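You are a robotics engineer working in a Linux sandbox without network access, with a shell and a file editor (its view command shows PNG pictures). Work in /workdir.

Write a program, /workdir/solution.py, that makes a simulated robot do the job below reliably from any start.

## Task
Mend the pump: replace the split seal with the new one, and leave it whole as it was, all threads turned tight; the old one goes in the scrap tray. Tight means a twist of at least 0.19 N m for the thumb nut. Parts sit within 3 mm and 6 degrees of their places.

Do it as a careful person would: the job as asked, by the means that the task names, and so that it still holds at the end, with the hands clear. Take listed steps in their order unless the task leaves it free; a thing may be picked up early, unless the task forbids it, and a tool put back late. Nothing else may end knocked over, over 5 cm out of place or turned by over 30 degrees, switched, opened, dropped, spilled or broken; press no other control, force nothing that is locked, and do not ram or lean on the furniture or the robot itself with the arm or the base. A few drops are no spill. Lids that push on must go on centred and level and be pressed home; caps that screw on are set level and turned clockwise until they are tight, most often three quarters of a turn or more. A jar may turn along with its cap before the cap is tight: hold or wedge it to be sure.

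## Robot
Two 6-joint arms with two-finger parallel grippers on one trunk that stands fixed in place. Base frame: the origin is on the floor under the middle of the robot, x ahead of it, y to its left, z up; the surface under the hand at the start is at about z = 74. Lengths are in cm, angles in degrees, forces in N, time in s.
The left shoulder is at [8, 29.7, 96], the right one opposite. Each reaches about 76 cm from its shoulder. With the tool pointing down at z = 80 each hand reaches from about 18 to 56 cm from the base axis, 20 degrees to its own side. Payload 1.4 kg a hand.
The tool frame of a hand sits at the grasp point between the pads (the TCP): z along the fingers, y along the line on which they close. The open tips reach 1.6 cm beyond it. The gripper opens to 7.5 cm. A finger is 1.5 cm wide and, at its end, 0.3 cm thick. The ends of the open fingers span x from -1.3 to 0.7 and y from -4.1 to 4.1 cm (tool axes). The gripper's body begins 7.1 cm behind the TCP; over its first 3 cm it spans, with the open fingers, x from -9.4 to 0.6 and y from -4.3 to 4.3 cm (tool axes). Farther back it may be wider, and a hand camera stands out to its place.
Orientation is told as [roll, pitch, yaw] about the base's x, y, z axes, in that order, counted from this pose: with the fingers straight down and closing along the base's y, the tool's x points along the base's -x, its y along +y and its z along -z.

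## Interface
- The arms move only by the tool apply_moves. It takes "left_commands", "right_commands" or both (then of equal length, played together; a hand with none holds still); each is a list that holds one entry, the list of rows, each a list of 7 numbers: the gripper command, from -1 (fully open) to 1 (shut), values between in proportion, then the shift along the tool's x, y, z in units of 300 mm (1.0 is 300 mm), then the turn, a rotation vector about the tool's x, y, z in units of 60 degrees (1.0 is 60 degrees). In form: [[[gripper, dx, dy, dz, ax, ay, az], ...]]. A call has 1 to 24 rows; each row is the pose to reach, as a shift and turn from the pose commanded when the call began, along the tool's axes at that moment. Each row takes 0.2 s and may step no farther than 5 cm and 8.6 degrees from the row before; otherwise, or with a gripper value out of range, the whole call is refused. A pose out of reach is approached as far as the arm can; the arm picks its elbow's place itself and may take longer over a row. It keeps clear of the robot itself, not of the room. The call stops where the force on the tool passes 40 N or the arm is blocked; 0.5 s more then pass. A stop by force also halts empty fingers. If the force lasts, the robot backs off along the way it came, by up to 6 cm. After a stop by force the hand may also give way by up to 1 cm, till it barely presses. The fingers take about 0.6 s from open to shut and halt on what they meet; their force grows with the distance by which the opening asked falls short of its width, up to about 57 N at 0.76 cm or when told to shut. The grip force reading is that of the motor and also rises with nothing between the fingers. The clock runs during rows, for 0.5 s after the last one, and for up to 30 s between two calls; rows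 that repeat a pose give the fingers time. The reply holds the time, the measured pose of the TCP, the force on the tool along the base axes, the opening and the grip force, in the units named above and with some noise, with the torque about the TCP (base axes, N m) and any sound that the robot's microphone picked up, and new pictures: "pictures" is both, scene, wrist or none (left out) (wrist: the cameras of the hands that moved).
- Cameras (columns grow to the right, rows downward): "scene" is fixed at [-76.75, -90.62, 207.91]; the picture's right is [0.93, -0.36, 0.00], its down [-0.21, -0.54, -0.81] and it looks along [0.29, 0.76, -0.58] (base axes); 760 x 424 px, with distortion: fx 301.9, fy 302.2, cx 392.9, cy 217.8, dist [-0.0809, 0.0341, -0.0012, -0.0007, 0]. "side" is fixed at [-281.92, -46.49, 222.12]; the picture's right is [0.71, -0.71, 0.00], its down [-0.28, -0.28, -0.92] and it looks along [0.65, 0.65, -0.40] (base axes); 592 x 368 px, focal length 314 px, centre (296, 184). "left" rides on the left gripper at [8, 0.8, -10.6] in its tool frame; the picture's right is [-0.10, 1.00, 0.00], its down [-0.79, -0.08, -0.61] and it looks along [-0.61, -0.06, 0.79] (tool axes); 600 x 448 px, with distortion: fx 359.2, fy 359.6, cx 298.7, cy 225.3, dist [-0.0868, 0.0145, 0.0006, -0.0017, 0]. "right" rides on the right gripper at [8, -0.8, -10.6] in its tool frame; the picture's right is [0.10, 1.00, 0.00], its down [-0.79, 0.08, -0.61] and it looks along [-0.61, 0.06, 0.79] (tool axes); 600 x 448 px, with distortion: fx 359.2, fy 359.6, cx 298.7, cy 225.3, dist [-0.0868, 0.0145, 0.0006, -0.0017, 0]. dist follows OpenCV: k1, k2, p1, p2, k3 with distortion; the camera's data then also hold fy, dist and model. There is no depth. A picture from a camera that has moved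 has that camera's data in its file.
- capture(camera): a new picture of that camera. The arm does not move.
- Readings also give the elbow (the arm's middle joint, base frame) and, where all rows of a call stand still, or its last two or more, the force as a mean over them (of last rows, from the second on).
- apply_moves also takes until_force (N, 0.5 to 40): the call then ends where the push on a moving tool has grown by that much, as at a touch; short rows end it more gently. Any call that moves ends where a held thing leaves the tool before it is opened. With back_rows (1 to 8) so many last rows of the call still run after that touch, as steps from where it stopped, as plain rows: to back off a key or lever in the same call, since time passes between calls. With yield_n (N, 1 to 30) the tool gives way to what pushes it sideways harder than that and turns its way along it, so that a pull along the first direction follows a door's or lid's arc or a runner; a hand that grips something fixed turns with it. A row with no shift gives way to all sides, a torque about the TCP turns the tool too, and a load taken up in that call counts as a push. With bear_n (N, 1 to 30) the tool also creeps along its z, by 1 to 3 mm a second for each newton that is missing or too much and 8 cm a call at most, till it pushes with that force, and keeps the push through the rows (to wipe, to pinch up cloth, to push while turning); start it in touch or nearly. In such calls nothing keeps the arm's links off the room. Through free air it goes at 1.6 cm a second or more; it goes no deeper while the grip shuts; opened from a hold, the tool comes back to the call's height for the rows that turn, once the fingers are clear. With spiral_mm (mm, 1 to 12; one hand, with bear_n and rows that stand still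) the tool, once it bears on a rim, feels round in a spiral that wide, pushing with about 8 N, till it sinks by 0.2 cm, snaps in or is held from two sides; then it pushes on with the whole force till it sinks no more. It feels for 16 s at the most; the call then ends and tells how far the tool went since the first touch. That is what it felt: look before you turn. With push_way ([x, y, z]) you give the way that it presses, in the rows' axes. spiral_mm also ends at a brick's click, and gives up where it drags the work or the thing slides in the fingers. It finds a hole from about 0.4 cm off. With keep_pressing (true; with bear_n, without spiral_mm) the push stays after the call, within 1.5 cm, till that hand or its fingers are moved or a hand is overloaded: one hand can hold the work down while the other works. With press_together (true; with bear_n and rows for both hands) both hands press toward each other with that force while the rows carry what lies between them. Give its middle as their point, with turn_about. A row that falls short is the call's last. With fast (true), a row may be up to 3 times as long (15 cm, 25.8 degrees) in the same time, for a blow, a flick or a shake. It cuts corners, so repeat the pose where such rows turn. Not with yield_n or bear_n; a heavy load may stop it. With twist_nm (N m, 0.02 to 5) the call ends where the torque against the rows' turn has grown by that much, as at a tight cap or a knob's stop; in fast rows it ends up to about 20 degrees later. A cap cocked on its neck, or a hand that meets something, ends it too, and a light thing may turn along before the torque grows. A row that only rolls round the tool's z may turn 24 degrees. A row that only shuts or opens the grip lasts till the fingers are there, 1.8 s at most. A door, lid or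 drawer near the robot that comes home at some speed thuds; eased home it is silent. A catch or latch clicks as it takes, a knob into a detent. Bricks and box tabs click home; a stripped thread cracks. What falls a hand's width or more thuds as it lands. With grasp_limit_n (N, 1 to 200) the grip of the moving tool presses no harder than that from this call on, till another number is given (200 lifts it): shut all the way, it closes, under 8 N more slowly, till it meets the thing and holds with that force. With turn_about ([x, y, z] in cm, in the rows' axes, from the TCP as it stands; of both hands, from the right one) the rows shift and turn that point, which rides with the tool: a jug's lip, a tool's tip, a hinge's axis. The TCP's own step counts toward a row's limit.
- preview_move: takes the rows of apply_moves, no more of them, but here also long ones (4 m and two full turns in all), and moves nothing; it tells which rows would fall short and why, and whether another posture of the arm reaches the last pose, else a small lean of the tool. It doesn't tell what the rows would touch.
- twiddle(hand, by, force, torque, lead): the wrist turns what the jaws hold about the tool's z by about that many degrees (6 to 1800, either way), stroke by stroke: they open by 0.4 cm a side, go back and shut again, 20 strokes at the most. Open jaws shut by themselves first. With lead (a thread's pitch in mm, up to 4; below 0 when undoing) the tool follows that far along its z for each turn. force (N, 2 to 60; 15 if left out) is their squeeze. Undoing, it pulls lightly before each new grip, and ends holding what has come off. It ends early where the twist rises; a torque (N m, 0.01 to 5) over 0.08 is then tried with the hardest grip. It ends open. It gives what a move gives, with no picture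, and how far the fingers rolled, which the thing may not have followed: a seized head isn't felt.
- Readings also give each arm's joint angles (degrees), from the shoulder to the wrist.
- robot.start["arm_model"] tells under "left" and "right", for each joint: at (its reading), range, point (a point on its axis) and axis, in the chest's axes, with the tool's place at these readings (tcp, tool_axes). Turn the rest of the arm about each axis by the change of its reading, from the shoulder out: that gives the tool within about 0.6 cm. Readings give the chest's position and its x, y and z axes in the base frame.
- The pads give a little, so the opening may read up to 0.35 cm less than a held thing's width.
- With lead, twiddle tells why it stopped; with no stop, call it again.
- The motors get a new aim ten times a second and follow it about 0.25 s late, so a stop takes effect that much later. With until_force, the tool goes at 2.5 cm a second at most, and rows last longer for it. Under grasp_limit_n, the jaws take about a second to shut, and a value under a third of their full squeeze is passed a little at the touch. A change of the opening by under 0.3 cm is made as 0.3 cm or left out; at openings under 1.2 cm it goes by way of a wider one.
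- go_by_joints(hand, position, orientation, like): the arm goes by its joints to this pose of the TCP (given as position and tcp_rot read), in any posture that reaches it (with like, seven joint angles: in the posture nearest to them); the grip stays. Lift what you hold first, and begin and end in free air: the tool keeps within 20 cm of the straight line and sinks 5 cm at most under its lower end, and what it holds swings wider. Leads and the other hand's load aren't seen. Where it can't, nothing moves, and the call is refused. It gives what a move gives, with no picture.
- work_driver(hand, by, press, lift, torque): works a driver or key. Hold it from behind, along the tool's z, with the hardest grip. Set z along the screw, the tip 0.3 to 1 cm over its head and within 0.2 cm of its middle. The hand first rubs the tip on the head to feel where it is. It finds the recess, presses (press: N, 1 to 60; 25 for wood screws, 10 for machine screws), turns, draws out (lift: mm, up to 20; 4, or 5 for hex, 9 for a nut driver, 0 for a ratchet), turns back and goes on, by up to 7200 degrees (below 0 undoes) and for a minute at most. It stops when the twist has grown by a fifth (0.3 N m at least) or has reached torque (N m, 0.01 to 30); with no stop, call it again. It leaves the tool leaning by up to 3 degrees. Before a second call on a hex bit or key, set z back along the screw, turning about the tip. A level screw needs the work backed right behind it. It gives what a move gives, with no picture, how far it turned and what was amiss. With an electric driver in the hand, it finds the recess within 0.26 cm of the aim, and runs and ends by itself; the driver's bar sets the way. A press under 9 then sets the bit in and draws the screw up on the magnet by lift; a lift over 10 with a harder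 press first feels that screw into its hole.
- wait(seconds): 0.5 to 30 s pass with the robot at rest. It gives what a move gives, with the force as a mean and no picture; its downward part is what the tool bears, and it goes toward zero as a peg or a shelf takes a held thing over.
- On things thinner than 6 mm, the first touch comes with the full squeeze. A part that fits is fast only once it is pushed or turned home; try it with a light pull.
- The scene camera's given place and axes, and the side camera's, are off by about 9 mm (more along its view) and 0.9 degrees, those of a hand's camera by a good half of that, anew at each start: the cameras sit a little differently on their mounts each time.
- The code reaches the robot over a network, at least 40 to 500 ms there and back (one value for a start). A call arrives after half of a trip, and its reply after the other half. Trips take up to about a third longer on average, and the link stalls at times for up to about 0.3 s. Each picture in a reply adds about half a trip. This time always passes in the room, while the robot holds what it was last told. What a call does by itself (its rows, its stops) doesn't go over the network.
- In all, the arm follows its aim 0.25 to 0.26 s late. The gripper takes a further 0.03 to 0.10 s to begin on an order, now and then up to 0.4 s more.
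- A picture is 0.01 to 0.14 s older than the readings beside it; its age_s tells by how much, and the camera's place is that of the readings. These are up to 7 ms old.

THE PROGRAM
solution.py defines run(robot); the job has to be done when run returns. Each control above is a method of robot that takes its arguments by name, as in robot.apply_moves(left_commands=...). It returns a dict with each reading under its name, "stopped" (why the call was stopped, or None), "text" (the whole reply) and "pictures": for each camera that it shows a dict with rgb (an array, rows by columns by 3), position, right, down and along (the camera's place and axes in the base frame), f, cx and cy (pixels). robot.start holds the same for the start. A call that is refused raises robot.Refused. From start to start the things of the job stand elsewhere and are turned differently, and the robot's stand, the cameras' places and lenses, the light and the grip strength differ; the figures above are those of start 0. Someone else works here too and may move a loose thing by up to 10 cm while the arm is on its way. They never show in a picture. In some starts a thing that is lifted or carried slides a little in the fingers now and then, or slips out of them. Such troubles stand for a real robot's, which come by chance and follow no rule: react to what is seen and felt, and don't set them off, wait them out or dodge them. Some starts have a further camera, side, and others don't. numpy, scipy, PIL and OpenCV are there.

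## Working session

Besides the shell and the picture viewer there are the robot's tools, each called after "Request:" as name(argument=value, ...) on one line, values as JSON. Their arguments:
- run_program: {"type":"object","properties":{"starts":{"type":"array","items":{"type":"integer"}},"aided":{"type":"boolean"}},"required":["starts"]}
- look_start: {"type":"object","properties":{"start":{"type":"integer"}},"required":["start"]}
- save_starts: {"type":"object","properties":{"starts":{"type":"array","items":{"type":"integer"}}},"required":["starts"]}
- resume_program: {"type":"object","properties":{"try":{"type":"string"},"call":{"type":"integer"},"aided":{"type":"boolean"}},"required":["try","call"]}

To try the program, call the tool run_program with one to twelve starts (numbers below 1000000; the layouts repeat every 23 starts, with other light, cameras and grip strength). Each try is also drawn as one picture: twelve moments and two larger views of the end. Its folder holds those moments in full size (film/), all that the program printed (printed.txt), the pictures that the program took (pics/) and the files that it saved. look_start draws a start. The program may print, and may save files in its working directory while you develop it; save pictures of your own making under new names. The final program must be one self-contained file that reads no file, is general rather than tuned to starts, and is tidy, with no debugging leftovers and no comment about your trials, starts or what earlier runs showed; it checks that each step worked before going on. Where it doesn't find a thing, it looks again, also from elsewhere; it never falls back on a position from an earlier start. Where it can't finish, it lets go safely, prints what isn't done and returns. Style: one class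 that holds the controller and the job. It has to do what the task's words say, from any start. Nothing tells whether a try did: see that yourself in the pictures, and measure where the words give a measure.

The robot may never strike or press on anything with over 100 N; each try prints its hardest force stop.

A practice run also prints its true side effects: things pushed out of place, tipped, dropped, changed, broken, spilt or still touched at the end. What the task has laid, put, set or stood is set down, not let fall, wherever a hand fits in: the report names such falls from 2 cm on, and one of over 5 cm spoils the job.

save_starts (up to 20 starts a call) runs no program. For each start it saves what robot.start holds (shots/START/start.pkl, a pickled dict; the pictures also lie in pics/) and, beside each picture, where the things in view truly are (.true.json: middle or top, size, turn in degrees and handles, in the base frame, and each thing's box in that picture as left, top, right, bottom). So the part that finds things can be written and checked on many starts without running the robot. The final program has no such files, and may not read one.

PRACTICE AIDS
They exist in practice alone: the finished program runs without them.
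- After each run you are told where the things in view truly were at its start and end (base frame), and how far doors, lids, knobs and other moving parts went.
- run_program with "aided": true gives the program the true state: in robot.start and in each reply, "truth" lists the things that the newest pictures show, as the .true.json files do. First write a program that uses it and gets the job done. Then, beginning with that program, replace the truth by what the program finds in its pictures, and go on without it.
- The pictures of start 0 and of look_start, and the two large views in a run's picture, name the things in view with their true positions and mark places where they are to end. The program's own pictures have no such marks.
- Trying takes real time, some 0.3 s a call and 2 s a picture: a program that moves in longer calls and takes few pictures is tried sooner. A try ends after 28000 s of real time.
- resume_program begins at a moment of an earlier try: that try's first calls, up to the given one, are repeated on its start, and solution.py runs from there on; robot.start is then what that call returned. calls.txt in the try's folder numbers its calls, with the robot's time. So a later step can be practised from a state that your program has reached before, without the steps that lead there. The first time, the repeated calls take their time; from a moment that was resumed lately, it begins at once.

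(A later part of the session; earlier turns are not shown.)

```bash
cd /workdir && cat dev/p3_job.py
```

```text
    def note(self, tag, values):
        pass

    # ------------------------------------------------------------ taking from the board and setting down

    def grasp_for(self, part, pose, yaw, tilt):
        """The pose that takes a part. A seal is held a little behind the pads, so that it fits between the studs."""
        forward_by = 0.3 if part.shape is SEAL else 0
        return grasp_at(pose[:3, 3] + forward_by * ahead(yaw) + (0, 0, part.pad), yaw, tilt)

    def approach_for(self, part, pose, arm, tilt, margin=0.1):
        """The heading from which an arm best gets at a part that stands at pose, or None."""
        if part is self.yoke:
            yaws = yaw_of(pose) + np.array([-90, 90])
        else:
            usual = self.bearing(pose[:2, 3], arm) if part.shape is SEAL else 0
            yaws = usual + np.array(sorted(range(-105, 106, 15), key=abs))
        obstacles, best = BLOCK + self.shapes('pump', 'loose', 'board', but=part), (margin, None)
        for yaw in yaws:
            goal = self.grasp_for(part, pose, yaw, tilt)
            points = np.vstack([carry(goal, hand_points(min(OPEN, part.width + 2.2))),
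                                carry(pose, footprint(part.shape))[:None if margin > 1 else 0]])
            room = min(2.0, *(clearance(points, solid) for solid in obstacles),
                       (BOARD[0] - points[:, 0] + 0.7 * points[:, 2]).min())
            if room > best[0] and self.reaches(goal, arm) and self.reaches(raised(goal, 3), arm):
                best = (room + 0.1, yaw)
        return best[1]

    def grip(self, part, force=30, opening=None):
        """Shuts the jaws on a part and checks its width. A seal is soft: the jaws go only to a given opening."""
        arm = self.arm
        opening = opening or (SEAL_HOLD if part.shape is SEAL else max(0, part.width - 1.5))
        self.follow([waypoint(arm.angles, opening)] * 7, touching=True, grasp_limit_n=force)
        if abs(arm.width - part.width) > 0.6:
            self.set_jaws(min(OPEN, part.width + 1.5))
            raise Setback(f'the {part.name} was not gripped')
        self.hold(part)

    def hold(self, part):
        arm = self.arm
        if part is not self.yoke:
            part.pose = frame(part.pose[:3, 3], rot((0, 0, heading(self.tool()))))
        arm.held, arm.grip, part.place = part, inv(self.tool()) @ part.pose, 'hand'
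        arm.grip[1, 3] -= (arm.grip @ (0, 0, part.pad, 1))[1]
        arm.burden, arm.match = part.weight, 0.65

    def release(self, place, opening):
        arm, part = self.arm, self.arm.held
        part.pose, part.place, arm.held, arm.burden = self.held_pose(), place, None, 0.0
        eased = self.by_shoulder(0.05)
        self.follow([waypoint(eased)] * 2 + [waypoint(eased, opening)] * 3, touching=True)

    def set_piston(self, height):
        """Notes that the piston stands that far above the cylinder's foot."""
        part = self.barrel
        if self.arm.held is part:
            self.arm.grip = self.arm.grip @ frame((0, 0, part.pad - 9.3 - height))
        part.shape, part.pad = barrel(height), 9.3 + height

    def pick(self, part, yaw, tilt):
        """Takes a part from the board."""
        self.travel(raised(self.grasp_for(part, part.pose, yaw, tilt), 3), opening=min(OPEN, part.width + 2.2))
        self.locate(part, self.look(), 0.8)
        for height in (1.5, 0, 0, 0):
            if part is self.yoke:
                yaw += (yaw_of(part.pose) - yaw) % 180 - 90
            self.move(raised(self.grasp_for(part, part.pose, yaw, tilt), height), pace=1.2, touching=not height)
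            self.locate(part, self.look(), 0.3 if height else 0.15)
            miss = gap(self.grasp_for(part, part.pose, yaw, tilt), self.tool())[:3]
            self.note('pick', miss)
            if not height and abs(miss @ ahead(yaw)) < 0.2 and norm(miss) < 0.4 and miss[2] > -0.25:
                break
        self.grip(part, 40 if part is self.barrel else 30)
        if part is self.barrel:
            self.set_piston(HANGING)
        self.rise(2.5 - self.held_pose()[2, 3], 1.0, touching=True)
        self.look_at_held()

    def upright(self, foot, yaw):
        """The tool pose that holds the part upright with its foot at a point, with the hand heading yaw."""
        grip, axes = self.arm.grip, attitude(yaw, TILT)
        axis = axes @ grip[:3, 2]
        turn = np.cross(axis, (0, 0, 1))
        axes = rot(np.degrees(turn * np.arctan2(norm(turn), axis[2]) / (norm(turn) + 1e-9))) @ axes
        if self.arm.held is self.yoke:
            axes = rot((0, 0, (yaw - yaw_of(axes @ grip[:3, :3])) % 180 - 90)) @ axes
        return frame(foot - axes @ grip[:3, 3], axes)

    def free_spot(self, part):
        """The clear place nearest to a part's usual one, and the heading from which to set it down there."""
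        arm, tilt = self.arm, lean(self.arm.grip @ np.diag([-1, 1, -1, 1]))
        taker, taker_tilt = (self.arms['right'], 30) if part is self.old_seal else (self.arms['left'], TILT)
        spots = part.spot + np.mgrid[-20:21:2, -20:21:2].reshape(2, -1).T
        for spot in sorted(spots[(np.abs(spots) < BOARD - 4).all(1)], key=lambda spot: norm(spot - part.spot)):
            pose = frame((*spot, 0))
            yaw = self.approach_for(part, pose, arm, tilt, 1.5)
            if yaw is not None and self.approach_for(part, pose, taker, taker_tilt, 1.5) is not None:
                return pose[:3, 3], yaw
        raise Setback(f'there is no room for the {part.name}')

    def set_down(self, foot, yaw, place, opening):
        """Lowers the held part from above the point foot until it stands, and lets go."""
        part = self.arm.held
        self.move(self.upright(foot + (0, 0, 0.8), yaw), pace=1.2)
        if part is self.barrel:
            self.move(self.upright(foot, yaw), pace=0.5, touching=True)
            self.arm.burden = 0.0
            self.set_piston(0)
            self.move(self.upright(foot, yaw), pace=0.7, touching=True)
        for depth in (0.4, 0.9, 1.4):
            goal = self.upright(foot - (0, 0, depth), yaw)
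            self.move(goal, pace=0.5, touching=True)
            if self.tool()[2, 3] > goal[2, 3] + 0.25:
                break
        self.release(place, opening)
        part.pose = frame((*part.pose[:2, 3], foot[2]), rot((0, 0, yaw_of(part.pose))))
        self.rise(4, 2)

    def set_aside(self):
        part = self.arm.held
        foot, yaw = self.free_spot(part)
        self.travel(self.upright(foot + (0, 0, 2.5), yaw))
        self.look_at_held()
        self.set_down(foot, yaw, 'board', min(OPEN, part.width + 1.6))
        self.locate(part, self.look(), 0.4)

    def fetch(self, part, arm):
        """Takes a part from the board, best with the given arm, else in any way so that it can be moved nearer."""
        other = self.arms['left' if arm.name == 'right' else 'right']
        tilts = (TILT, 30, 38) if arm.name == 'left' else (30, 38)
        for taker, tilt in [(arm, tilt) for tilt in tilts] + [(other, 30), (other, 38)]:
            if self.approach_for(part, part.pose, taker, tilt) is not None:
                self.use(taker)
                yaw = self.approach_for(part, part.pose, taker, tilt)
                if yaw is not None:
                    return self.pick(part, yaw, tilt)
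        part.place = None
        raise Setback(f'the {part.name} cannot be reached')

    def scrap(self):
        """Sets the held seal down in the scrap tray."""
        tray = self.tray
        for height, doubt in ((6, 1.0), (4, 0.3)):
            if tray.place is None:
                self.find(tray)
            yaw = self.bearing(tray.pose[:2, 3])
            self.travel(self.upright(tray.pose[:3, 3] + (0, 0, height), yaw))
            self.locate(tray, self.look(), doubt)
        self.look_at_held()
        self.set_down(tray.pose[:3, 3] + (0, 0, 0.4), yaw, 'tray', 6.0)
        view, seal = self.look(), self.old_seal
        inside = carry(tray.pose, np.mgrid[-4:4:17j, -4:4:17j, 1.4:2].reshape(3, -1).T)
        self.note('in tray', [colour_share(view, seal.colour, inside)])
        if colour_share(view, seal.colour, inside) < 0.05:
            seal.place = None
            raise Setback('the old seal is not seen in the tray')

    # ------------------------------------------------------------ working on the pump

    def reach_onto(self, point, yaw, tilt, opening, heights):
        """Lowers the open hand to a point of the pump, looking on the way."""
        for height in heights:
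            goal = grasp_at(np.add(point, (0, 0, height)), yaw, tilt)
            if height == heights[0]:
                self.travel(goal, opening=opening)
            else:
                self.move(goal, pace=1.2, touching=not height)
            self.look(True)

    def line_up(self, mouth):
        """Steers the held part until its foot would land on the point mouth if the shoulder lowered it."""
        arm = self.arm
        for count in range(8):
            pose = self.look_at_held(True)
            arc = self.flow(arm.grip[:3, 3])[:3, 1]
            miss = (mouth - pose[:3, 3] - arc / arc[2] * (mouth[2] - pose[2, 3]))[:2]
            turn = -yaw_of(pose) if arm.held is self.yoke else 0.0
            self.note('line', np.r_[miss, turn, pose[2, 3] - mouth[2]])
            if norm(miss) + 0.06 * abs(turn) < 0.08 + 0.01 * count:
                return
            angles = self.by_wrist(0.8 * miss, 0.8 * turn, arm.grip[:3, 3])
            if pose[2, 3] < mouth[2] + 0.25:
                angles = self.by_shoulder(mouth[2] + 0.6 - pose[2, 3], arm.grip[:3, 3])
            self.trim(angles)

    def lower_to(self, height, push=0.0):
        """Lowers the held part's foot by the shoulder alone."""
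        rise = height - self.held_pose()[2, 3]
        count = 1 + int(abs(rise) / 0.3)
        path = [waypoint(self.by_shoulder(rise * (k + 1) / count, self.arm.grip[:3, 3]), push=-push)
                for k in range(count)]
        self.follow(path + path[-1:], touching=True)

    def start_onto(self, mouth, yaw, depth, coax=None):
        """Gets the held part onto the stud or spigot that ends at mouth, at least depth down it."""
        for offset in (0, 0.15, -0.15, 0):
            self.check_hold()
            self.move(self.upright(mouth + (0, 0, 0.9), yaw), pace=1, touching=offset != 0)
            self.line_up(mouth + offset * ahead(yaw))
            for attempt in range(3):
                if attempt < 2 or coax is None:
                    self.lower_to(mouth[2] - depth - 0.2 - 0.3 * attempt)
                else:
                    coax()
                pose = self.look_at_held(True)
                if norm(pose[:2, 3] - mouth[:2]) > 0.5 or lean(pose) > 13:
                    break
                if pose[2, 3] < mouth[2] - depth:
                    return
            self.lower_to(mouth[2] + 0.9)
        raise Setback(f'the {self.arm.held.name} does not go on')

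    def sits_well(self):
        """Whether the held part sits in the fingers as the work on the pump needs it."""
        part, hand = self.arm.held, inv(self.arm.grip)
        tilt, pad = lean(hand @ np.diag([-1, 1, -1, 1])), carry(hand, PAD)
        self.note('sits', np.r_[tilt, pad])
        if part.shape is SEAL:
            return 14 < tilt < 25 and -0.3 < pad[0] < 0.8 and 0.5 < pad[2] < 1.5
        return 12 < tilt < 28 and norm(pad[:2]) < 0.8 and abs(pad[2] - part.pad) < 0.6

    def check_hold(self):
        if not self.sits_well():
            raise Setback(f'the {self.arm.held.name} has shifted in the fingers')

    # ------------------------------------------------------------ the nuts

    def swing(self, centre):
        """The headings between which the hand can turn about an upright axis."""
        ends = []
        for side in (-10, 10):
            yaw = -20
            while abs(yaw + 20) < 100 and all(self.reaches(grasp_at(centre + (0, 0, z), yaw + side)) for z in (0, 2)):
                yaw += side
            ends.append(yaw)
        if ends[1] - ends[0] < 40:
            raise Setback('a nut is out of reach')
        return ends

    def arc(self, centre, start, end, pace, push=0.0):
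        """Waypoints that turn the hand about an upright axis, by pace degrees a row."""
        yaws = np.linspace(start, end, 1 + int(np.ceil(abs(end - start) / pace)))[1:]
        return [waypoint(self.aim(grasp_at(centre, yaw)), push=push) for yaw in yaws]

    def stroke(self, centre, start, end, force, push):
        """Opens the jaws, goes round the nut at centre to the heading start, grips it and turns it to end."""
        path = [waypoint(self.arm.angles), waypoint(self.arm.angles, 3.8)]
        path += self.arc(centre, heading(self.tool()), start, 23)
        path += [path[-1], waypoint(path[-1].angles, 1.8), *self.arc(centre, start, end, 20, push)]
        self.follow(path, touching=True, fast=True, grasp_limit_n=force)

    def reach_nut(self, nut):
        """Brings the open jaws round a nut; returns the headings between which they can turn it."""
        centre = carry(nut.pose, (0, 0, nut.pad))
        low, high = self.swing(centre)
        if norm(self.pad() - centre) > 0.8:
            self.reach_onto(centre, np.clip(0, low, high), TILT, 3.8, (3, 0))
        return low, high

    def unscrew(self, nut):
        seated = nut.seat[2, 3]
        low, high = self.swing(carry(nut.seat, (0, 0, nut.pad)))
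        for yaw in (high, (low + high) / 2, low):
            self.travel(grasp_at(carry(nut.pose, (0, 0, nut.pad + 2)), yaw), opening=3.8)
            self.look(True)
        self.move(grasp_at(carry(nut.pose, (0, 0, nut.pad)), low + 5), pace=1)
        nut.place = 'loose'
        height = self.height_on_pump(nut, nut.pose[2, 3])
        for _ in range(int(12 * 360 / (high - low))):
            centre = (*nut.seat[:2, 3], min(height, seated + THREAD) + nut.pad)
            stiff = height < seated + 0.12
            self.stroke(centre, low, high, 45 if stiff else 25, -3 if stiff else 3.5)
            lifted = max(height + PITCH * (high - low) / 360, self.pad()[2] - nut.pad - 0.2)
            height = self.height_on_pump(nut, lifted, 0.3)
            if height > seated + THREAD + 0.3:
                self.hold(nut)
                self.rise(2.5, 1.2, touching=True)
                return self.look_at_held()
        raise Setback(f'the {nut.name} does not come off')

    def start_nut(self, nut):
        def coax():
            now = heading(self.tool())
            self.follow([waypoint(self.aim(self.upright(mouth - (0, 0, 0.4), turned)), push=-2)
                         for turned in np.linspace(now, now - 50, 8)], touching=True)

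        mouth = np.array([*nut.seat[:2, 3], STUD_TOP])
        low, high = self.swing(mouth)
        yaw = min(max(0, low + 50), high)
        self.travel(self.upright(mouth + (0, 0, 2.5), yaw))
        self.look_at_held(True)
        self.start_onto(mouth, yaw, 0.35, coax)
        self.follow(self.arc(mouth + (0, 0, nut.pad - 0.6), heading(self.tool()), low, 20, -2), True, fast=True)
        self.release('loose', 3.8)
        self.height_on_pump(nut, STUD_TOP - 0.7)

    def run_down(self, nut):
        """Turns a nut down until it just meets the yoke. Further alone, it would tip the yoke."""
        low, high = self.reach_nut(nut)
        height = self.height_on_pump(nut, nut.pose[2, 3])
        for count in range(int(14 * 360 / (high - low))):
            if height < nut.seat[2, 3] + 0.04:
                break
            turn = min(high - low, (height - nut.seat[2, 3]) / PITCH * 360)
            self.stroke((*nut.seat[:2, 3], height + nut.pad - 0.05), high, high - turn, 15, -2)
            before, height = height, self.height_on_pump(nut, height - PITCH * turn / 360)
            if height < nut.seat[2, 3] + 0.15 and height > before - 0.01:
                break
        else:
            raise Setback(f'the {nut.name} does not run down')
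        nut.place, nut.pose = 'pump', nut.seat
        self.set_jaws(3.8)
        self.rise(2.5)

    def tighten(self, nut):
        """Turns a seated nut in small steps until the twist is reached; returns how far it turned."""
        centre, turned = carry(nut.seat, (0, 0, nut.pad)), 0
        low, high = self.reach_nut(nut)
        low, high = max(low, -100), min(high, 40)
        while turned < 720:
            self.stroke(centre, high, high - 4, 45, -3)
            yaw, twist = high - 4, 0.15
            while yaw > low and twist < TIGHT:
                yaw = max(low, yaw - np.clip((TIGHT + 0.04 - twist) / 0.02, 4, 16))
                self.follow([waypoint(self.aim(grasp_at(centre, yaw)), push=-3)] * 4, touching=True)
                twist = self.readings[f'{self.arm.name}_wrist_torque'][2]
                self.note('twist', [yaw, heading(self.tool()), twist])
            turned += high - yaw
            if twist >= TIGHT:
                self.follow([waypoint(self.arm.angles)] * 2, touching=True)
                self.set_jaws(3.8)
                self.rise(2.5)
                return turned
            self.look(True)
        raise Setback(f'the {nut.name} does not get tight')

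    # ------------------------------------------------------------ the yoke and the cylinder

    def take_yoke(self, yoke):
        self.reach_onto(carry(yoke.pose, (0, 0, yoke.pad)), -90, TILT, 5.2, (5, 2, 0))
        self.grip(yoke)
        start = self.upright(yoke.seat[:3, 3], -90)
        self.move(raised(start, 2.8), pace=0.5, touching=True)
        self.move(raised(start, 5.5), pace=1.2, touching=True)
        self.look_at_held(True)

    def start_yoke(self, yoke):
        self.travel(self.upright((0, 0, ROD_TOP + 1.5), -90))
        self.look_at_held(True)
        self.move(self.upright((0, 0, ROD_TOP + 0.6), -90), pace=1)
        self.look_at_held(True)
        self.start_onto(np.array([0, 0, STUD_TOP]), -90, 0.4)
        self.lower_yoke(yoke)

    def lower_yoke(self, yoke):
        if yoke.place == 'loose':
            self.reach_onto(carry(yoke.pose, (0, 0, yoke.pad)), -90, TILT, 5.2, (4, 1.5, 0))
            self.grip(yoke)
        for push, (x, y) in zip((1, 2, 3, 4, 5, 6), ((0, 0), (0, 0), (0.4, 0), (-0.4, 0), (0, 0.4), (0, -0.4))):
            self.move(self.upright((x, y, yoke.seat[2, 3]), -90), pace=0.4, touching=True, push=-push)
            if self.look_at_held(True)[2, 3] < yoke.seat[2, 3] + 0.25:
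                break
        self.release('loose', 5.2)
        height = self.height_on_pump(yoke, yoke.pose[2, 3])
        self.rise(4)
        if height > yoke.seat[2, 3] + 0.25:
            raise Setback('the yoke does not go down')
        yoke.place, yoke.pose = 'pump', yoke.seat

    def take_barrel(self, part):
        """The piston's rod carries the cylinder, the spacer and the guide bush, so that they stay together."""
        self.reach_onto(carry(part.pose, (0, 0, part.pad)), 0, TILT, 3.4, (4, 1.8, 0))
        self.grip(part, 40)
        self.set_piston(HANGING)
        for _ in range(3):
            self.move(self.upright((0, 0, SPIGOT_TOP + 1.5), 0), pace=0.7, touching=True)
            if self.look_at_held(True)[2, 3] > SPIGOT_TOP + 0.7:
                return self.move(self.upright((-8, 0, SPIGOT_TOP + 1.5), 0), pace=2)
        raise Setback('the cylinder does not come off')

    def start_barrel(self, part):
        for x in (-8, 0):
            (self.travel if x else self.move)(self.upright((x, 0, SPIGOT_TOP + 1.6), 0))
            self.look_at_held(True)
        self.start_onto(np.array([0, 0, SPIGOT_TOP]), 0, 0.5)
        self.lower_barrel(part)

    def lower_barrel(self, part):
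        """Pushes the piston home, and the cylinder with it."""
        if part.place == 'loose':
            self.reach_onto(carry(part.pose, (0, 0, part.pad)), 0, TILT, 3.4, (4, 1.8, 0))
            self.grip(part, 40)
        self.arm.burden = 0.0
        self.set_piston(PISTON_HOME)
        goal = self.upright(part.seat[:3, 3], 0)
        self.move(goal, pace=0.5, touching=True)
        for force in (3, 7, 12):
            self.press(goal, force)
            self.look(True)
            self.note('piston', self.held_pose()[:3, 3])
            if force > 3 and self.held_pose()[2, 3] < part.seat[2, 3] + 0.2:
                break
        self.release('loose', 3.4)
        self.rise(3)
        if self.height_on_pump(part, part.seat[2, 3] + 0.2, 0.3) > part.seat[2, 3] + 0.35:
            raise Setback('the cylinder does not go down')
        part.place, part.pose = 'pump', part.seat

    # ------------------------------------------------------------ the seals

    def draw_seal(self, height):
        """Pulls the held seal up the spigot until its foot is at height."""
        start = self.tool()
        for lead in np.arange(1, 8, 0.6):
            with suppress(Setback):  # the seal gives in the jaws as it comes free, which stops the call
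                self.move(raised(start, lead), pace=0.35, touching=True)
            if self.look_at_held(True)[2, 3] > height:
                return
        raise Setback('the old seal does not come off')

    def take_seal(self, seal):
        """The studs let the fingers reach only the seal's top edge, so it is first drawn part way up."""
        self.reach_onto(SEAL_GRIP, -90, SEAL_TILT, 6.4, (12, 5, 1.5))
        if seal.pose[2, 3] < seal.seat[2, 3] + 0.5:
            self.move(grasp_at(SEAL_GRIP, -90, SEAL_TILT), pace=1.2, touching=True)
            self.look(True)
            self.grip(seal, 40, 4.5)
            self.draw_seal(seal.seat[2, 3] + 0.6)
            self.follow([waypoint(self.by_shoulder(-0.05))] * 2, touching=True)
            self.release('loose', 6.2)
        self.height_on_pump(seal, seal.pose[2, 3])
        self.move(self.grasp_for(seal, seal.pose, -90, TILT), pace=0.5, touching=True)
        self.look(True)
        self.grip(seal, 30, 4.6)
        self.draw_seal(SPIGOT_TOP + 0.3)
        self.move(grasp_at((0, -0.3, 10), -90), grasp_at((0, -0.3, STUD_TOP + 2.5), -90), pace=2.5)
        self.look_at_held()

    def start_seal(self, seal):
        def coax():
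            self.lower_to(SPIGOT_TOP - 0.5, 6)

        self.travel(self.upright((0, 0, STUD_TOP + 1.5), -90))
        self.look_at_held(True)
        self.check_hold()
        self.move(self.upright((0, 0, 9), -90), pace=2)
        self.look_at_held(True)
        self.start_onto(np.array([0, 0, SPIGOT_TOP]), -90, 0.15, coax)
        self.release('loose', 6.2)
        self.height_on_pump(seal, seal.pose[2, 3])
        self.rise(1.8, 1)

    def press_seal(self, seal):
        """Presses the seal home with the fingertips, on both sides of the spigot."""
        def tips_on(height):
            return np.array([0, -0.45, height + 1.8])

        heights = (0.5,) if self.pad()[2] < 9 and norm(self.pad()[:2]) < 1.5 else (11, 4, 0.5)
        self.reach_onto(tips_on(seal.pose[2, 3]), -90, SEAL_TILT, 4.1, heights)
        for force in (0, 6, 12, 18, 24):
            self.press(grasp_at(tips_on(max(seal.seat[2, 3], seal.pose[2, 3] - 0.8)), -90, SEAL_TILT), force)
            self.height_on_pump(seal, self.pad()[2] - 1.9, 0.2)
        self.move(grasp_at(tips_on(SPIGOT_TOP), -90, SEAL_TILT), pace=1, touching=True)
        height = self.height_on_pump(seal, seal.pose[2, 3])
        self.move(grasp_at((0, -0.45, STUD_TOP + 2.5), -90))
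        if height > seal.seat[2, 3] + 0.45:
            raise Setback('the new seal does not go home')
        seal.place, seal.pose = 'pump', seal.seat

    # ------------------------------------------------------------ the whole job

    def advance(self, part, place):
        """Takes the next step that brings a part nearer to a place."""
        take, start, finish = (self.take_seal, self.start_seal, self.press_seal) if part.shape is SEAL else \
            (self.unscrew, self.start_nut, self.run_down) if part.shape is NUT else \
            (self.take_yoke, self.start_yoke, self.lower_yoke) if part is self.yoke else \
            (self.take_barrel, self.start_barrel, self.lower_barrel)
        arm = self.arms['right' if place == 'tray' else 'left']
        self.note(f'>> {part.name}: {part.place} -> {place}', [])
        if part.place is None:
            self.find(part)
        elif part.place == 'board':
            self.fetch(part, arm)
        elif part.place != 'hand':
            self.use(self.arms['left'])
            (finish if place == 'pump' else take)(part)
        elif place == 'tray' and self.arm is arm:
            self.scrap()
        elif place == 'pump' and self.arm is arm and self.sits_well():
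            start(part)
        else:
            self.set_aside()

    def bring(self, part, place):
        for _ in range(10):
            if part.place == place:
                return
            self.advance(part, place)
        raise Setback(f'the {part.name} does not get to the {place}')

    def tighten_both(self):
        """Tightens the nuts in turn until one that was tight is still so after the other."""
        self.use(self.arms['left'])
        for count in range(7):
            if self.tighten(self.nuts[count % 2]) < 25 and count > 1:
                return
        raise Setback('the nuts do not stay tight')

    def back_off(self):
        """Frees the hand, lifts it and makes sure where the pump and the held part are."""
        arm = self.arm
        if not arm.held:
            self.set_jaws(min(OPEN, arm.width + 1.2))
        if arm.held is self.barrel and norm(self.held_pose()[:2, 3]) < 5:
            self.set_piston(HANGING)
            self.move(*(self.upright((x, 0, SPIGOT_TOP + 1.6), 0) for x in (0, -8)), pace=1, touching=True)
        elif arm.held is not self.barrel:
            self.rise(np.clip(ROD_TOP + 2.5 - self.pad()[2], 1, 20 if norm(self.pad()[:2]) < 8 else 3), touching=True)
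        if not self.register(self.snapshot(), 5):
            self.find_pump()
        if arm.held:
            self.look_at_held()

    def attempt(self, step, *arguments):
        """Makes a step, and again after a setback."""
        for count in range(6):
            try:
                if count:
                    self.back_off()
                return step(*arguments)
            except Setback as setback:
                print(f'Setback: {setback}.')
                if count == 5:
                    raise

    def plan(self):
        """The job's steps: what each achieves, and the method that makes it with its arguments."""
        return [('find the pump', self.use, self.arms['left']),
                *((f'find the {part.name}', self.bring, part, 'board') for part in (self.new_seal, self.tray)),
                *((f'take off the {part.name}', self.bring, part, 'board')
                  for part in (*self.nuts, self.yoke, self.barrel, self.old_seal)),
                *((f'fit the {part.name}', self.bring, part, 'pump')
                  for part in (self.new_seal, self.barrel, self.yoke, *self.nuts[::-1])),
                ('tighten the nuts', self.tighten_both),
                ('put the old seal in the scrap tray', self.bring, self.old_seal, 'tray')]

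    def mend(self):
        steps = self.plan()
        try:
            while steps:
                self.attempt(*steps[0][1:])
                steps.pop(0)
            print('The pump is mended, and the old seal lies in the scrap tray.')
        except Setback:
            print('Not done: ' + '; '.join(step[0] for step in steps) + '.')
            with suppress(Setback):
                self.back_off()
                if self.arm.held:
                    self.set_aside()
        with suppress(Setback):
            self.park()


def run(robot):
    PumpMender(robot).mend()
```

```bash
cd /workdir && cat dev/p9_dev.py dev/full.py dev/mk.sh dev/show.py dev/off.py
```

```text
# ======================= development only =======================
import pickle, os, sys, base64, zlib, time, traceback
np.set_printoptions(precision=2, suppress=True, linewidth=200)
_fit_edges = fit_edges
FITS = []; LOG = []
def fit_edges(view, edges_from, place, prior, **kw):
    f = _fit_edges(view, edges_from, place, prior, **kw)
    pose = place(f.step); E = unmasked(view, pose, edges_from(inv(pose)[:3, 3])) if f.count else []
    if len(E):
        uv, n = project_edges(view, pose, E); f.uv = uv; f.q = match_edges(view, uv, n, 1.)[2]
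    FITS.append((view, f))
    return f
def describe(T):
    r = Rotation.from_matrix(T[:3, :3] @ np.diag([-1., 1, -1])).as_euler('xyz', degrees=True)
    return '%s yaw %.1f tilt %.1f roll %.1f' % (T[:3, 3], r[2], -r[1], r[0])
class Proxy:
    def __init__(s, robot): s.r = robot; s.n = 0; s.start = robot.start; s.Refused = robot.Refused; s.truth = robot.start.get('truth')
    def __getattr__(s, k):
        f = getattr(s.r, k)
        def g(*a, **kw):
            s.n += 1; r = f(*a, **kw); s.truth = r.get('truth', s.truth)
            LOG.append((k, kw, {x: v for x, v in r.items() if x not in ('pictures', 'truth', 'text')}))
            if r.get('stopped'): print('   [call %d stopped: %s]' % (s.n, r['stopped']))
            extra = [l for l in r.get('text', '').split('\n') if not l.startswith(('left_', 'right_', 'time_s', 'chest', 'taken', 'left joints allow', 'right joints allow', 'stops so far', 'stopped in'))]
            if extra: print('   [call %d] %s' % (s.n, ' | '.join(extra)))
            return r
        return g
class Dev(PumpMender):
    VERBOSE = False; PARTS = False; done = 0
    def __init__(self, robot):
        robot = Proxy(robot); self.k = 0; self.views = []; self.reg = ''
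        if not globals().get('STATE'):
            super().__init__(robot)
        else:
            self.__dict__.update(pickle.loads(zlib.decompress(base64.b64decode(STATE))))
            self.robot = robot; robot.n = self.calls
            self.old_seal.shape = self.new_seal.shape = SEAL; self.yoke.shape, self.tray.shape = YOKE, TRAY
            for nut in self.nuts: nut.shape = NUT
            self.barrel.shape = barrel(self.barrel.pad - 9.3)
            if 'left_position' in robot.start: self.readings = robot.start
    def plan(self):
        self.steps = super().plan()[self.done:getattr(self, 'until', None)]
        return self.steps
    def attempt(self, *a):
        r = super().attempt(*a); self.done += 1
        return r
    def advance(self, part, place):
        self.checkpoint(); self.true(); return super().advance(part, place)
    def tighten(self, nut):
        self.checkpoint(); r = super().tighten(nut); print('   turned', r); self.true(); return r
    def back_off(self):
        self.true(); return super().back_off()
    def checkpoint(self):
        self.calls = self.robot.n
        d = {k: v for k, v in self.__dict__.items() if k not in ('robot', 'views', 'steps', 'until')}
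        d['readings'] = {k: v for k, v in d['readings'].items() if k not in ('pictures', 'truth')}
        open('state_%d.txt' % self.calls, 'w').write(base64.b64encode(zlib.compress(pickle.dumps(d))).decode())
    def snapshot(self):
        self.flush(); v = super().snapshot(); self.k += 1; v.k = self.k; self.views.append(v); self.reg = ''
        v.meta = dict(read=self.arm.read, angles=self.arm.angles, width=self.arm.width, call=self.robot.n, arm=self.arm.name, travel=self.arm.travel, mount=self.arm.mount, truth=self.robot.truth, bench=self.bench)
        return v
    def flush(self, log=False):
        for v in self.views:
            fits = [f for w, f in FITS if w is v]
            if len(fits) > 3: fits = [f for f in fits if getattr(f, 'show', 0)] + sorted([f for f in fits if not getattr(f, 'show', 0)], key=lambda f: -f.quality * min(f.count, 60))[:1]
            d = {k: x for k, x in vars(v).items() if k not in ('du', 'dv', 'free', 'rgb')}
            d['png'] = cv2.imencode('.png', v.rgb)[1]; d['fits'] = [(f.uv, f.q, f.quality) for f in fits if hasattr(f, 'uv')]
            pickle.dump(d, open('v%03d.pkl' % v.k, 'wb'))
        self.views = []; FITS.clear(); sys.stdout.flush()
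        if log: pickle.dump(({x: v for x, v in self.robot.start.items() if x != 'pictures'}, LOG), open('log.pkl', 'wb'))
    def register(self, view, doubt=2):
        view.meta.update(tool0=self.tool(), cov0=self.error(self.arm, self.arm.angles)[1], bench=self.bench, pump=BLOCK + self.shapes('pump'), others=self.shapes('loose', 'board') + self.held_shape())
        ok = super().register(view, doubt); f = FITS[-1][1]; f.show = 1
        view.meta['reg'] = (ok, f.quality, f.count, f.step)
        self.reg = '%s%.2f/%d' % ('r' if ok else 'X', f.quality, f.count)
        if self.VERBOSE or (not ok and f.count >= 150) or norm(f.step[:3]) > .5: print('  v%d reg %s q %.2f n %d step %s' % (view.k, ok, f.quality, f.count, f.step))
        return ok
    def say(self, tag):
        R, h = self.readings, self.arm.name
        print(tag, describe(self.tool()), 'w', R[h + '_gripper_width'], R[h + '_gripper_force'], 'F', R[h + '_contact_force'], 'T', R[h + '_wrist_torque'], 'sl', self.arm.command - self.arm.angles, 't', R['time_s'])
    def true(self, *names):
        if self.robot.truth: print('     truth', '; '.join('%s %s y%d t%d' % (t['name'].replace('pump ', '').replace('thumb ', ''), np.subtract(t['centre'], self.origin()), t.get('yaw', 0), t.get('tilt', 0)) for t in self.robot.truth if any(n in t['name'] for n in names or ('seal', 'nut', 'yoke', 'cyl', 'piston', 'block')) and 'centre' in t))
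    def origin(self):
        for t in self.robot.truth or []:
            if t['name'] == 'valve block': self.org = np.array([*t['centre'][:2], 74.8])
        return getattr(self, 'org', np.zeros(3))
    def note(self, tag, values):
        if tag.startswith('>>'): print(tag, 'call', self.robot.n, 't', self.readings['time_s'], self.arm.name)
        else: print('   ', tag, np.asarray(values), 'Fz', self.readings[self.arm.name + '_contact_force'][2], 'w', self.arm.width, 'v%d' % self.k, self.reg)
def run(robot):
    d = Dev(robot)
    try:
        d.mend()
    finally:
        d.flush(True)
#!/bin/bash
# mk.sh experiment.py [state file]
cd /workdir
{ cat dev/p1_geom.py dev/p2_ctl.py; [ -f dev/p3_job.py ] && cat dev/p3_job.py; cat dev/p9_dev.py; [ -n "$2" ] && echo "STATE = '$(cat $2)'"; cat $1; } > solution.py
python3 -m py_compile solution.py
import sys,pickle,numpy as np,cv2,glob
# show.py run cols scale crop(u0,u1,v0,v1|all) ids... ; rotated upright
run,cols,sc,crop=sys.argv[1],int(sys.argv[2]),float(sys.argv[3]),sys.argv[4]
ids=[]
for a in sys.argv[5:]:
    ids+=list(range(int(a.split('-')[0]),int(a.split('-')[1])+1)) if '-' in a else [int(a)]
u0,u1,v0,v1=(0,600,0,448) if crop=='all' else map(int,crop.split(','))
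ims=[]
for k in ids:
    try: d=pickle.load(open(f'runs/{run}/v{k:03d}.pkl','rb'))
    except FileNotFoundError: continue
    im=cv2.resize(np.ascontiguousarray(cv2.imdecode(d['png'],1)[v0:v1,u0:u1,::-1]),None,fx=sc,fy=sc,interpolation=cv2.INTER_CUBIC if sc>1 else cv2.INTER_AREA)
    import os
    for uv,q,Q in ([] if os.environ.get('RAW') else d['fits']):
        for p,a in zip(uv,q):
            x,y=((p-(u0,v0)+.5)*sc-.5).round().astype(int)
            if 0<=x<im.shape[1] and 0<=y<im.shape[0]: im[y:y+1+(sc>1.5),x:x+1+(sc>1.5)]=(0,255,0) if a>.3 else (0,0,255)
    im=np.ascontiguousarray(im[::-1,::-1]);cv2.putText(im,str(k),(3,14),0,.5,(0,255,255),1);ims.append(im)
while len(ims)%cols: ims.append(ims[0]*0)
cv2.imwrite('pics/s.png',np.vstack([np.hstack(ims[i:i+cols]) for i in range(0,len(ims),cols)]))
import sys,pickle,zlib,base64,glob
exec(open('/workdir/dev/p1_geom.py').read()); exec(open('/workdir/dev/p2_ctl.py').read()+open('/workdir/dev/p3_job.py').read())
np.set_printoptions(precision=2,suppress=True,linewidth=200)
def load(run,k):
    d=pickle.load(open(f'/workdir/runs/{run}/v{k:03d}.pkl','rb'))
    v=make_view(dict(rgb=cv2.imdecode(d['png'],1),f=d['focal'][0],fy=d['focal'][1],cx=d['centre'][0],cy=d['centre'][1],dist=d['dist']))
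    v.meta=d['meta']; v.pose=d.get('pose'); v.k=k
    if 'mount' in v.meta: mask_hand(v,v.meta['mount'],v.meta['width']); v.tool=v.pose@inv(v.meta['mount'])
    return v
```

Request:
run_program(starts=[0,2], aided=true)

```text
start 0: the program ran to its end; ended at 567 s after 327 calls; force stops 0; side effects: none; picture: runs/030_start0/film.png
truly, at the start (base frame, cm): new seal middle [52.9, 2.8, 75.3], turned 132.0 degrees; pump cylinder middle [49.0, 16.0, 82.2], turned -90.0 degrees; pump piston middle [49.0, 16.0, 85.0], turned -90.0 degrees; stroke spacer middle [49.0, 16.0, 82.2], turned -90.0 degrees; guide bush middle [49.0, 16.0, 86.0], turned -90.0 degrees; pump yoke middle [49.0, 16.0, 86.9], turned -90.0 degrees; thumb nut middle [49.0, 20.5, 88.2], turned -90.0 degrees; split seal middle [49.0, 16.0, 78.5], turned -90.0 degrees; scrap tray top [58.0, -10.5, 75.2], turned -90.0 degrees; orange cloth middle [44.4, -32.3, 76.5], its own corners [[53.0, -29.8, 74.5], [51.2, -36.8, 74.5], [47.8, -36.5, 75.0], [38.3, -24.0, 74.5]], 26% lying open; cloth tray middle [46.0, -32.5, 75.2], turned -90.0 degrees; scrap tray middle [58.0, -10.5, 76.2], turned -90.0 degrees; valve block middle [49.0, 16.0, 81.8], turned -90.0 degrees; service board middle [49.0, 16.0, 74.4], turned -90.0 degrees
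truly, at the end (base frame, cm): new seal middle [45.2, -0.3, 75.3], turned -167.0 degrees; pump cylinder middle [40.6, 28.8, 78.0], turned -90.0 degrees; guide bush middle [40.7, 28.8, 81.8], turned -90.0 degrees; pump yoke middle [49.8, 32.9, 75.3], turned -90.0 degrees; thumb nut middle [49.9, 4.2, 76.0], turned 34.0 degrees; split seal middle [38.9, 8.1, 75.3], turned -19.0 degrees; scrap tray top [58.0, -10.5, 75.2], turned -90.0 degrees; orange cloth middle [44.4, -32.3, 76.5], its own corners [[53.0, -29.8, 74.5], [51.2, -36.8, 74.5], [47.8, -36.5, 75.0], [38.3, -24.0, 74.5]], 26% lying open; cloth tray middle [46.0, -32.5, 75.2], turned -90.0 degrees; valve block middle [48.7, 16.1, 81.8], turned -87.0 degrees; service board middle [49.0, 16.0, 74.4], turned -90.0 degrees
truly, parts that move: pink mailer front wall turns from 90 (shut) to 0 (open) degrees: 0 at the start, 0 to 0 on the way, 0 at the end
 1.2] y34 t90; split seal [-9.8 -8.   0.5] y-19 t0; valve block [0. 0. 7.] y-87 t0
  v139 reg False q 0.38 n 260 step [-0.05 -0.09  0.15 -0.29 -0.49 -0.73]
    held [-11.07   3.57  20.94   0.04   1.05 -17.33   0.81] Fz 0.5 w 4.84 v141 r0.50/545
     truth new seal [-10.8   3.3  21.5] y153 t1; cylinder [-8.1 12.7  3.2] y-90 t0; piston [-8.  12.7  5.5] y-90 t1; yoke [ 1.1 16.8  0.5] y-90 t0; nut [  1.2 -11.9   1.2] y34 t90; split seal [-9.8 -8.   0.5] y-19 t0; valve block [0. 0. 7.] y-87 t0
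>> new seal: hand -> pump call 304 t 534.1 left
    sits [20.7   0.56 -0.03  0.98] Fz 0.5 w 4.84 v141 r0.50/545
  v142 reg False q 0.31 n 275 step [ 0.01  0.    0.04 -0.11 -0.08 -0.12]
  v142 reg False q 0.34 n 269 step [ 0.02 -0.08  0.16 -0.57 -0.13 -0.76]
Setback: the pump is not where it was.
     truth new seal [ 0.1 -0.4 15.9] y79 t1; cylinder [-8.1 12.7  3.2] y-90 t0; piston [-8.  12.7  5.5] y-90 t1; yoke [ 1.1 16.8  0.5] y-90 t0; nut [  1.2 -11.9   1.2] y34 t90; split seal [-9.8 -8.   0.5] y-19 t0; valve block [0. 0. 7.] y-87 t0
  v143 reg False q 0.37 n 255 step [-0.03 -0.04  0.12 -0.51 -0.36 -0.66]
    held [-11.06   3.68  21.13   0.02   0.99 -18.     0.81] Fz 0.1 w 4.84 v145 r0.52/550
     truth new seal [-10.8   3.4  21.6] y152 t1; cylinder [-8.1 12.7  3.2] y-90 t0; piston [-8.  12.7  5.5] y-90 t1; yoke [ 1.1 16.8  0.5] y-90 t0; nut [  1.2 -11.9   1.2] y34 t90; split seal [-9.8 -8.   0.5] y-19 t0; valve block [0. 0. 7.] y-87 t0
>> new seal: hand -> pump call 311 t 542.3 left
    sits [20.59  0.56 -0.03  0.98] Fz 0.1 w 4.84 v145 r0.52/550
  v146 reg False q 0.30 n 277 step [-0.03 -0.    0.04 -0.07 -0.11  0.05]
  v146 reg False q 0.34 n 272 step [ 0.   -0.1   0.13 -0.22 -0.28 -1.  ]
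Setback: the pump is not where it was.
Not done: fit the new seal; fit the cylinder; fit the yoke; fit the right nut; fit the left nut; tighten the nuts; put the old seal in the scrap tray.
     truth new seal [ 0.1 -0.4 15.9] y79 t1; cylinder [-8.1 12.7  3.2] y-90 t0; piston [-8.  12.7  5.5] y-90 t1; yoke [ 1.1 16.8  0.5] y-90 t0; nut [  1.2 -11.9   1.2] y34 t90; split seal [-9.8 -8.   0.5] y-19 t0; valve block [0. 0. 7.] y-87 t0
  v147 reg False q 0.34 n 270 step [ 0.06 -0.06  0.05 -0.52 -0.22 -0.58]
    held [-10.92   3.67  20.99  -0.06   0.88 -17.57   0.82] Fz -0.9 w 4.84 v149 r0.55/551
    held [ -4.02 -15.88   2.26   0.78   0.23  23.18   0.84] Fz 0.8 w 4.84 v150 r0.43/257
    locate new seal [ -3.98 -16.13  -0.18   0.16   0.39  23.75   0.89 145.  ] Fz -1.1 w 6.64 v151 r0.53/230

start 2: the program ran to its end; ended at 688 s after 444 calls; force stops 1, the hardest at 54 N; side effects: pmp seal is still touched; picture: runs/030_start2/film.png
truly, at the start (base frame, cm): new seal middle [54.8, -2.0, 75.3], turned -26.0 degrees; pump cylinder middle [49.0, 11.0, 82.2], turned -90.0 degrees; pump piston middle [49.0, 11.0, 85.0], turned -90.0 degrees; stroke spacer middle [49.0, 11.0, 82.2], turned -90.0 degrees; guide bush middle [49.0, 11.0, 86.0], turned -90.0 degrees; pump yoke middle [49.0, 11.0, 86.9], turned -90.0 degrees; thumb nut middle [49.0, 15.5, 88.2], turned -90.0 degrees; thumb nut middle [49.0, 6.5, 88.2], turned -90.0 degrees; split seal middle [49.0, 11.0, 78.5], turned -90.0 degrees; scrap tray top [58.0, -15.5, 75.2], turned -90.0 degrees; valve block middle [49.0, 11.0, 81.8], turned -90.0 degrees; service board middle [49.0, 11.0, 74.4], turned -90.0 degrees; orange cloth middle [44.4, -37.4, 76.5], its own corners [[53.0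, -34.8, 74.5], [51.2, -41.8, 74.5], [47.8, -41.5, 75.0], [38.3, -29.0, 74.5]], 26% lying open; scrap tray middle [58.0, -15.5, 76.2], turned -90.0 degrees; cloth tray middle [46.0, -37.5, 75.2], turned -90.0 degrees
truly, at the end (base frame, cm): new seal middle [27.8, 36.6, 98.4], turned 67.0 degrees; pump cylinder middle [40.9, 23.9, 78.0], turned -90.0 degrees; guide bush middle [40.9, 23.9, 81.8], turned -90.0 degrees; pump yoke middle [50.1, 28.1, 75.3], turned -90.0 degrees; thumb nut middle [51.1, 22.6, 77.0], turned -140.0 degrees; split seal middle [49.3, 10.8, 79.7], turned -101.0 degrees; scrap tray top [58.0, -15.5, 75.2], turned -90.0 degrees; orange cloth middle [44.4, -37.4, 76.5], its own corners [[53.0, -34.8, 74.5], [51.2, -41.8, 74.5], [47.8, -41.5, 75.0], [38.3, -29.0, 74.5]], 26% lying open; cloth tray middle [46.0, -37.5, 75.2], turned -90.0 degrees; valve block middle [48.9, 11.0, 81.8], turned -90.0 degrees; service board middle [49.0, 11.0, 74.4], turned -90.0 degrees; scrap tray middle [58.0, -15.5, 76.2], turned -90.0 degrees
truly, parts that move: pink mailer right outer wall turns from 90 (shut) to 0 (open) degrees: -0 at the start, -0 to -0 on the way, -0 at the end
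X0.47/117
    locate new seal [ -0.76 -15.18   0.15   0.25  -0.09  -0.05   0.85 144.  ] Fz -0.3 w 7.49 v187 X0.45/118
    pick [-0.37  0.26 -0.47] Fz -0.3 w 7.49 v187 X0.45/118
    locate new seal [ -0.77 -15.16   0.09   0.47  -0.1   -0.05   0.87 144.  ] Fz 1.2 w 7.49 v188 X0.50/121
    pick [-0.15  0.06 -0.04] Fz 1.2 w 7.49 v188 X0.50/121
    held [ -0.66 -15.09   2.68   0.04  -0.34 -39.65   0.9 ] Fz -2.1 w 4.75 v189 X0.44/127
     truth new seal [ -0.7 -15.1   3. ] y24 t0; cylinder [-8.  12.9  3.2] y-90 t0; piston [-7.9 12.9  5.2] y-90 t0; yoke [ 1.2 17.1  0.5] y-90 t0; nut [-8.9 26.7  0.8] y-157 t0; nut [ 2.2 11.6  2.2] y-140 t90; split seal [ 0.4 -0.2  4.9] y-101 t29; valve block [0. 0. 7.] y-90 t0
>> new seal: hand -> pump call 426 t 659.3 left
    sits [19.94  0.46  0.03  1.06] Fz -2.1 w 4.75 v189 X0.44/127
    held [  0.29   0.07  15.64   0.33  -0.08 -89.51   0.89] Fz 0.5 w 4.75 v190 r0.63/303
    sits [19.88  0.45  0.02  1.07] Fz 0.5 w 4.75 v190 r0.63/303
    held [  0.25  -0.24   9.02   0.07   0.32 -89.48   0.85] Fz 1.0 w 4.75 v191 r0.52/301
    sits [20.05  0.47  0.02  1.06] Fz 1.0 w 4.75 v191 r0.52/301
    held [  0.21  -0.15   6.1   10.92  13.61 -88.83   0.5 ] Fz 0.9 w 4.75 v192 r0.51/275
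    line [ 0.13 -0.    0.    1.1 ] Fz 0.9 w 4.75 v192 r0.51/275
    held [  0.56  -0.4    6.44   6.99   9.58 -89.2    0.73] Fz -0.7 w 4.75 v193 r0.55/243
    line [-0.14  0.2   0.    1.44] Fz -0.7 w 4.75 v193 r0.55/243
    held [  0.45  -0.21   6.79   7.17  10.22 -88.94   0.72] Fz 0.2 w 4.75 v194 r0.53/266
    line [ 0.08 -0.03  0.    1.79] Fz 0.2 w 4.75 v194 r0.53/266
    held [ -0.15   0.92   5.16  30.11  41.06 -82.23   0.43] Fz 1.4 w 4.75 v195 r0.54/279
    sits [65.09  0.29  0.07  1.86] Fz -1.5 w 4.75 v195 r0.54/279
Setback: the new seal has shifted in the fingers.
Not done: fit the new seal; fit the cylinder; fit the yoke; fit the right nut; fit the left nut; tighten the nuts; put the old seal in the scrap tray.
     truth new seal [ 0.3 -0.3  6.3] y-25 t24; cylinder [-8.  12.9  3.2] y-90 t0; piston [-7.9 12.9  5.2] y-90 t0; yoke [ 1.2 17.1  0.5] y-90 t0; nut [-8.9 26.7  0.8] y-157 t0; nut [ 2.2 11.6  2.2] y-140 t90; split seal [ 0.4 -0.2  4.9] y-101 t29; valve block [0. 0. 7.] y-90 t0
    held [  0.23   0.7   17.49  41.07  54.06 -76.01   0.35] Fz -3.8 w 4.75 v197 r0.64/297
   [call 443 stopped: stopped in row 22 (left hand): the force on the tool passed its limit at 54 N (the readings are from after the stop); the commanded pose is now the measured one]
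```

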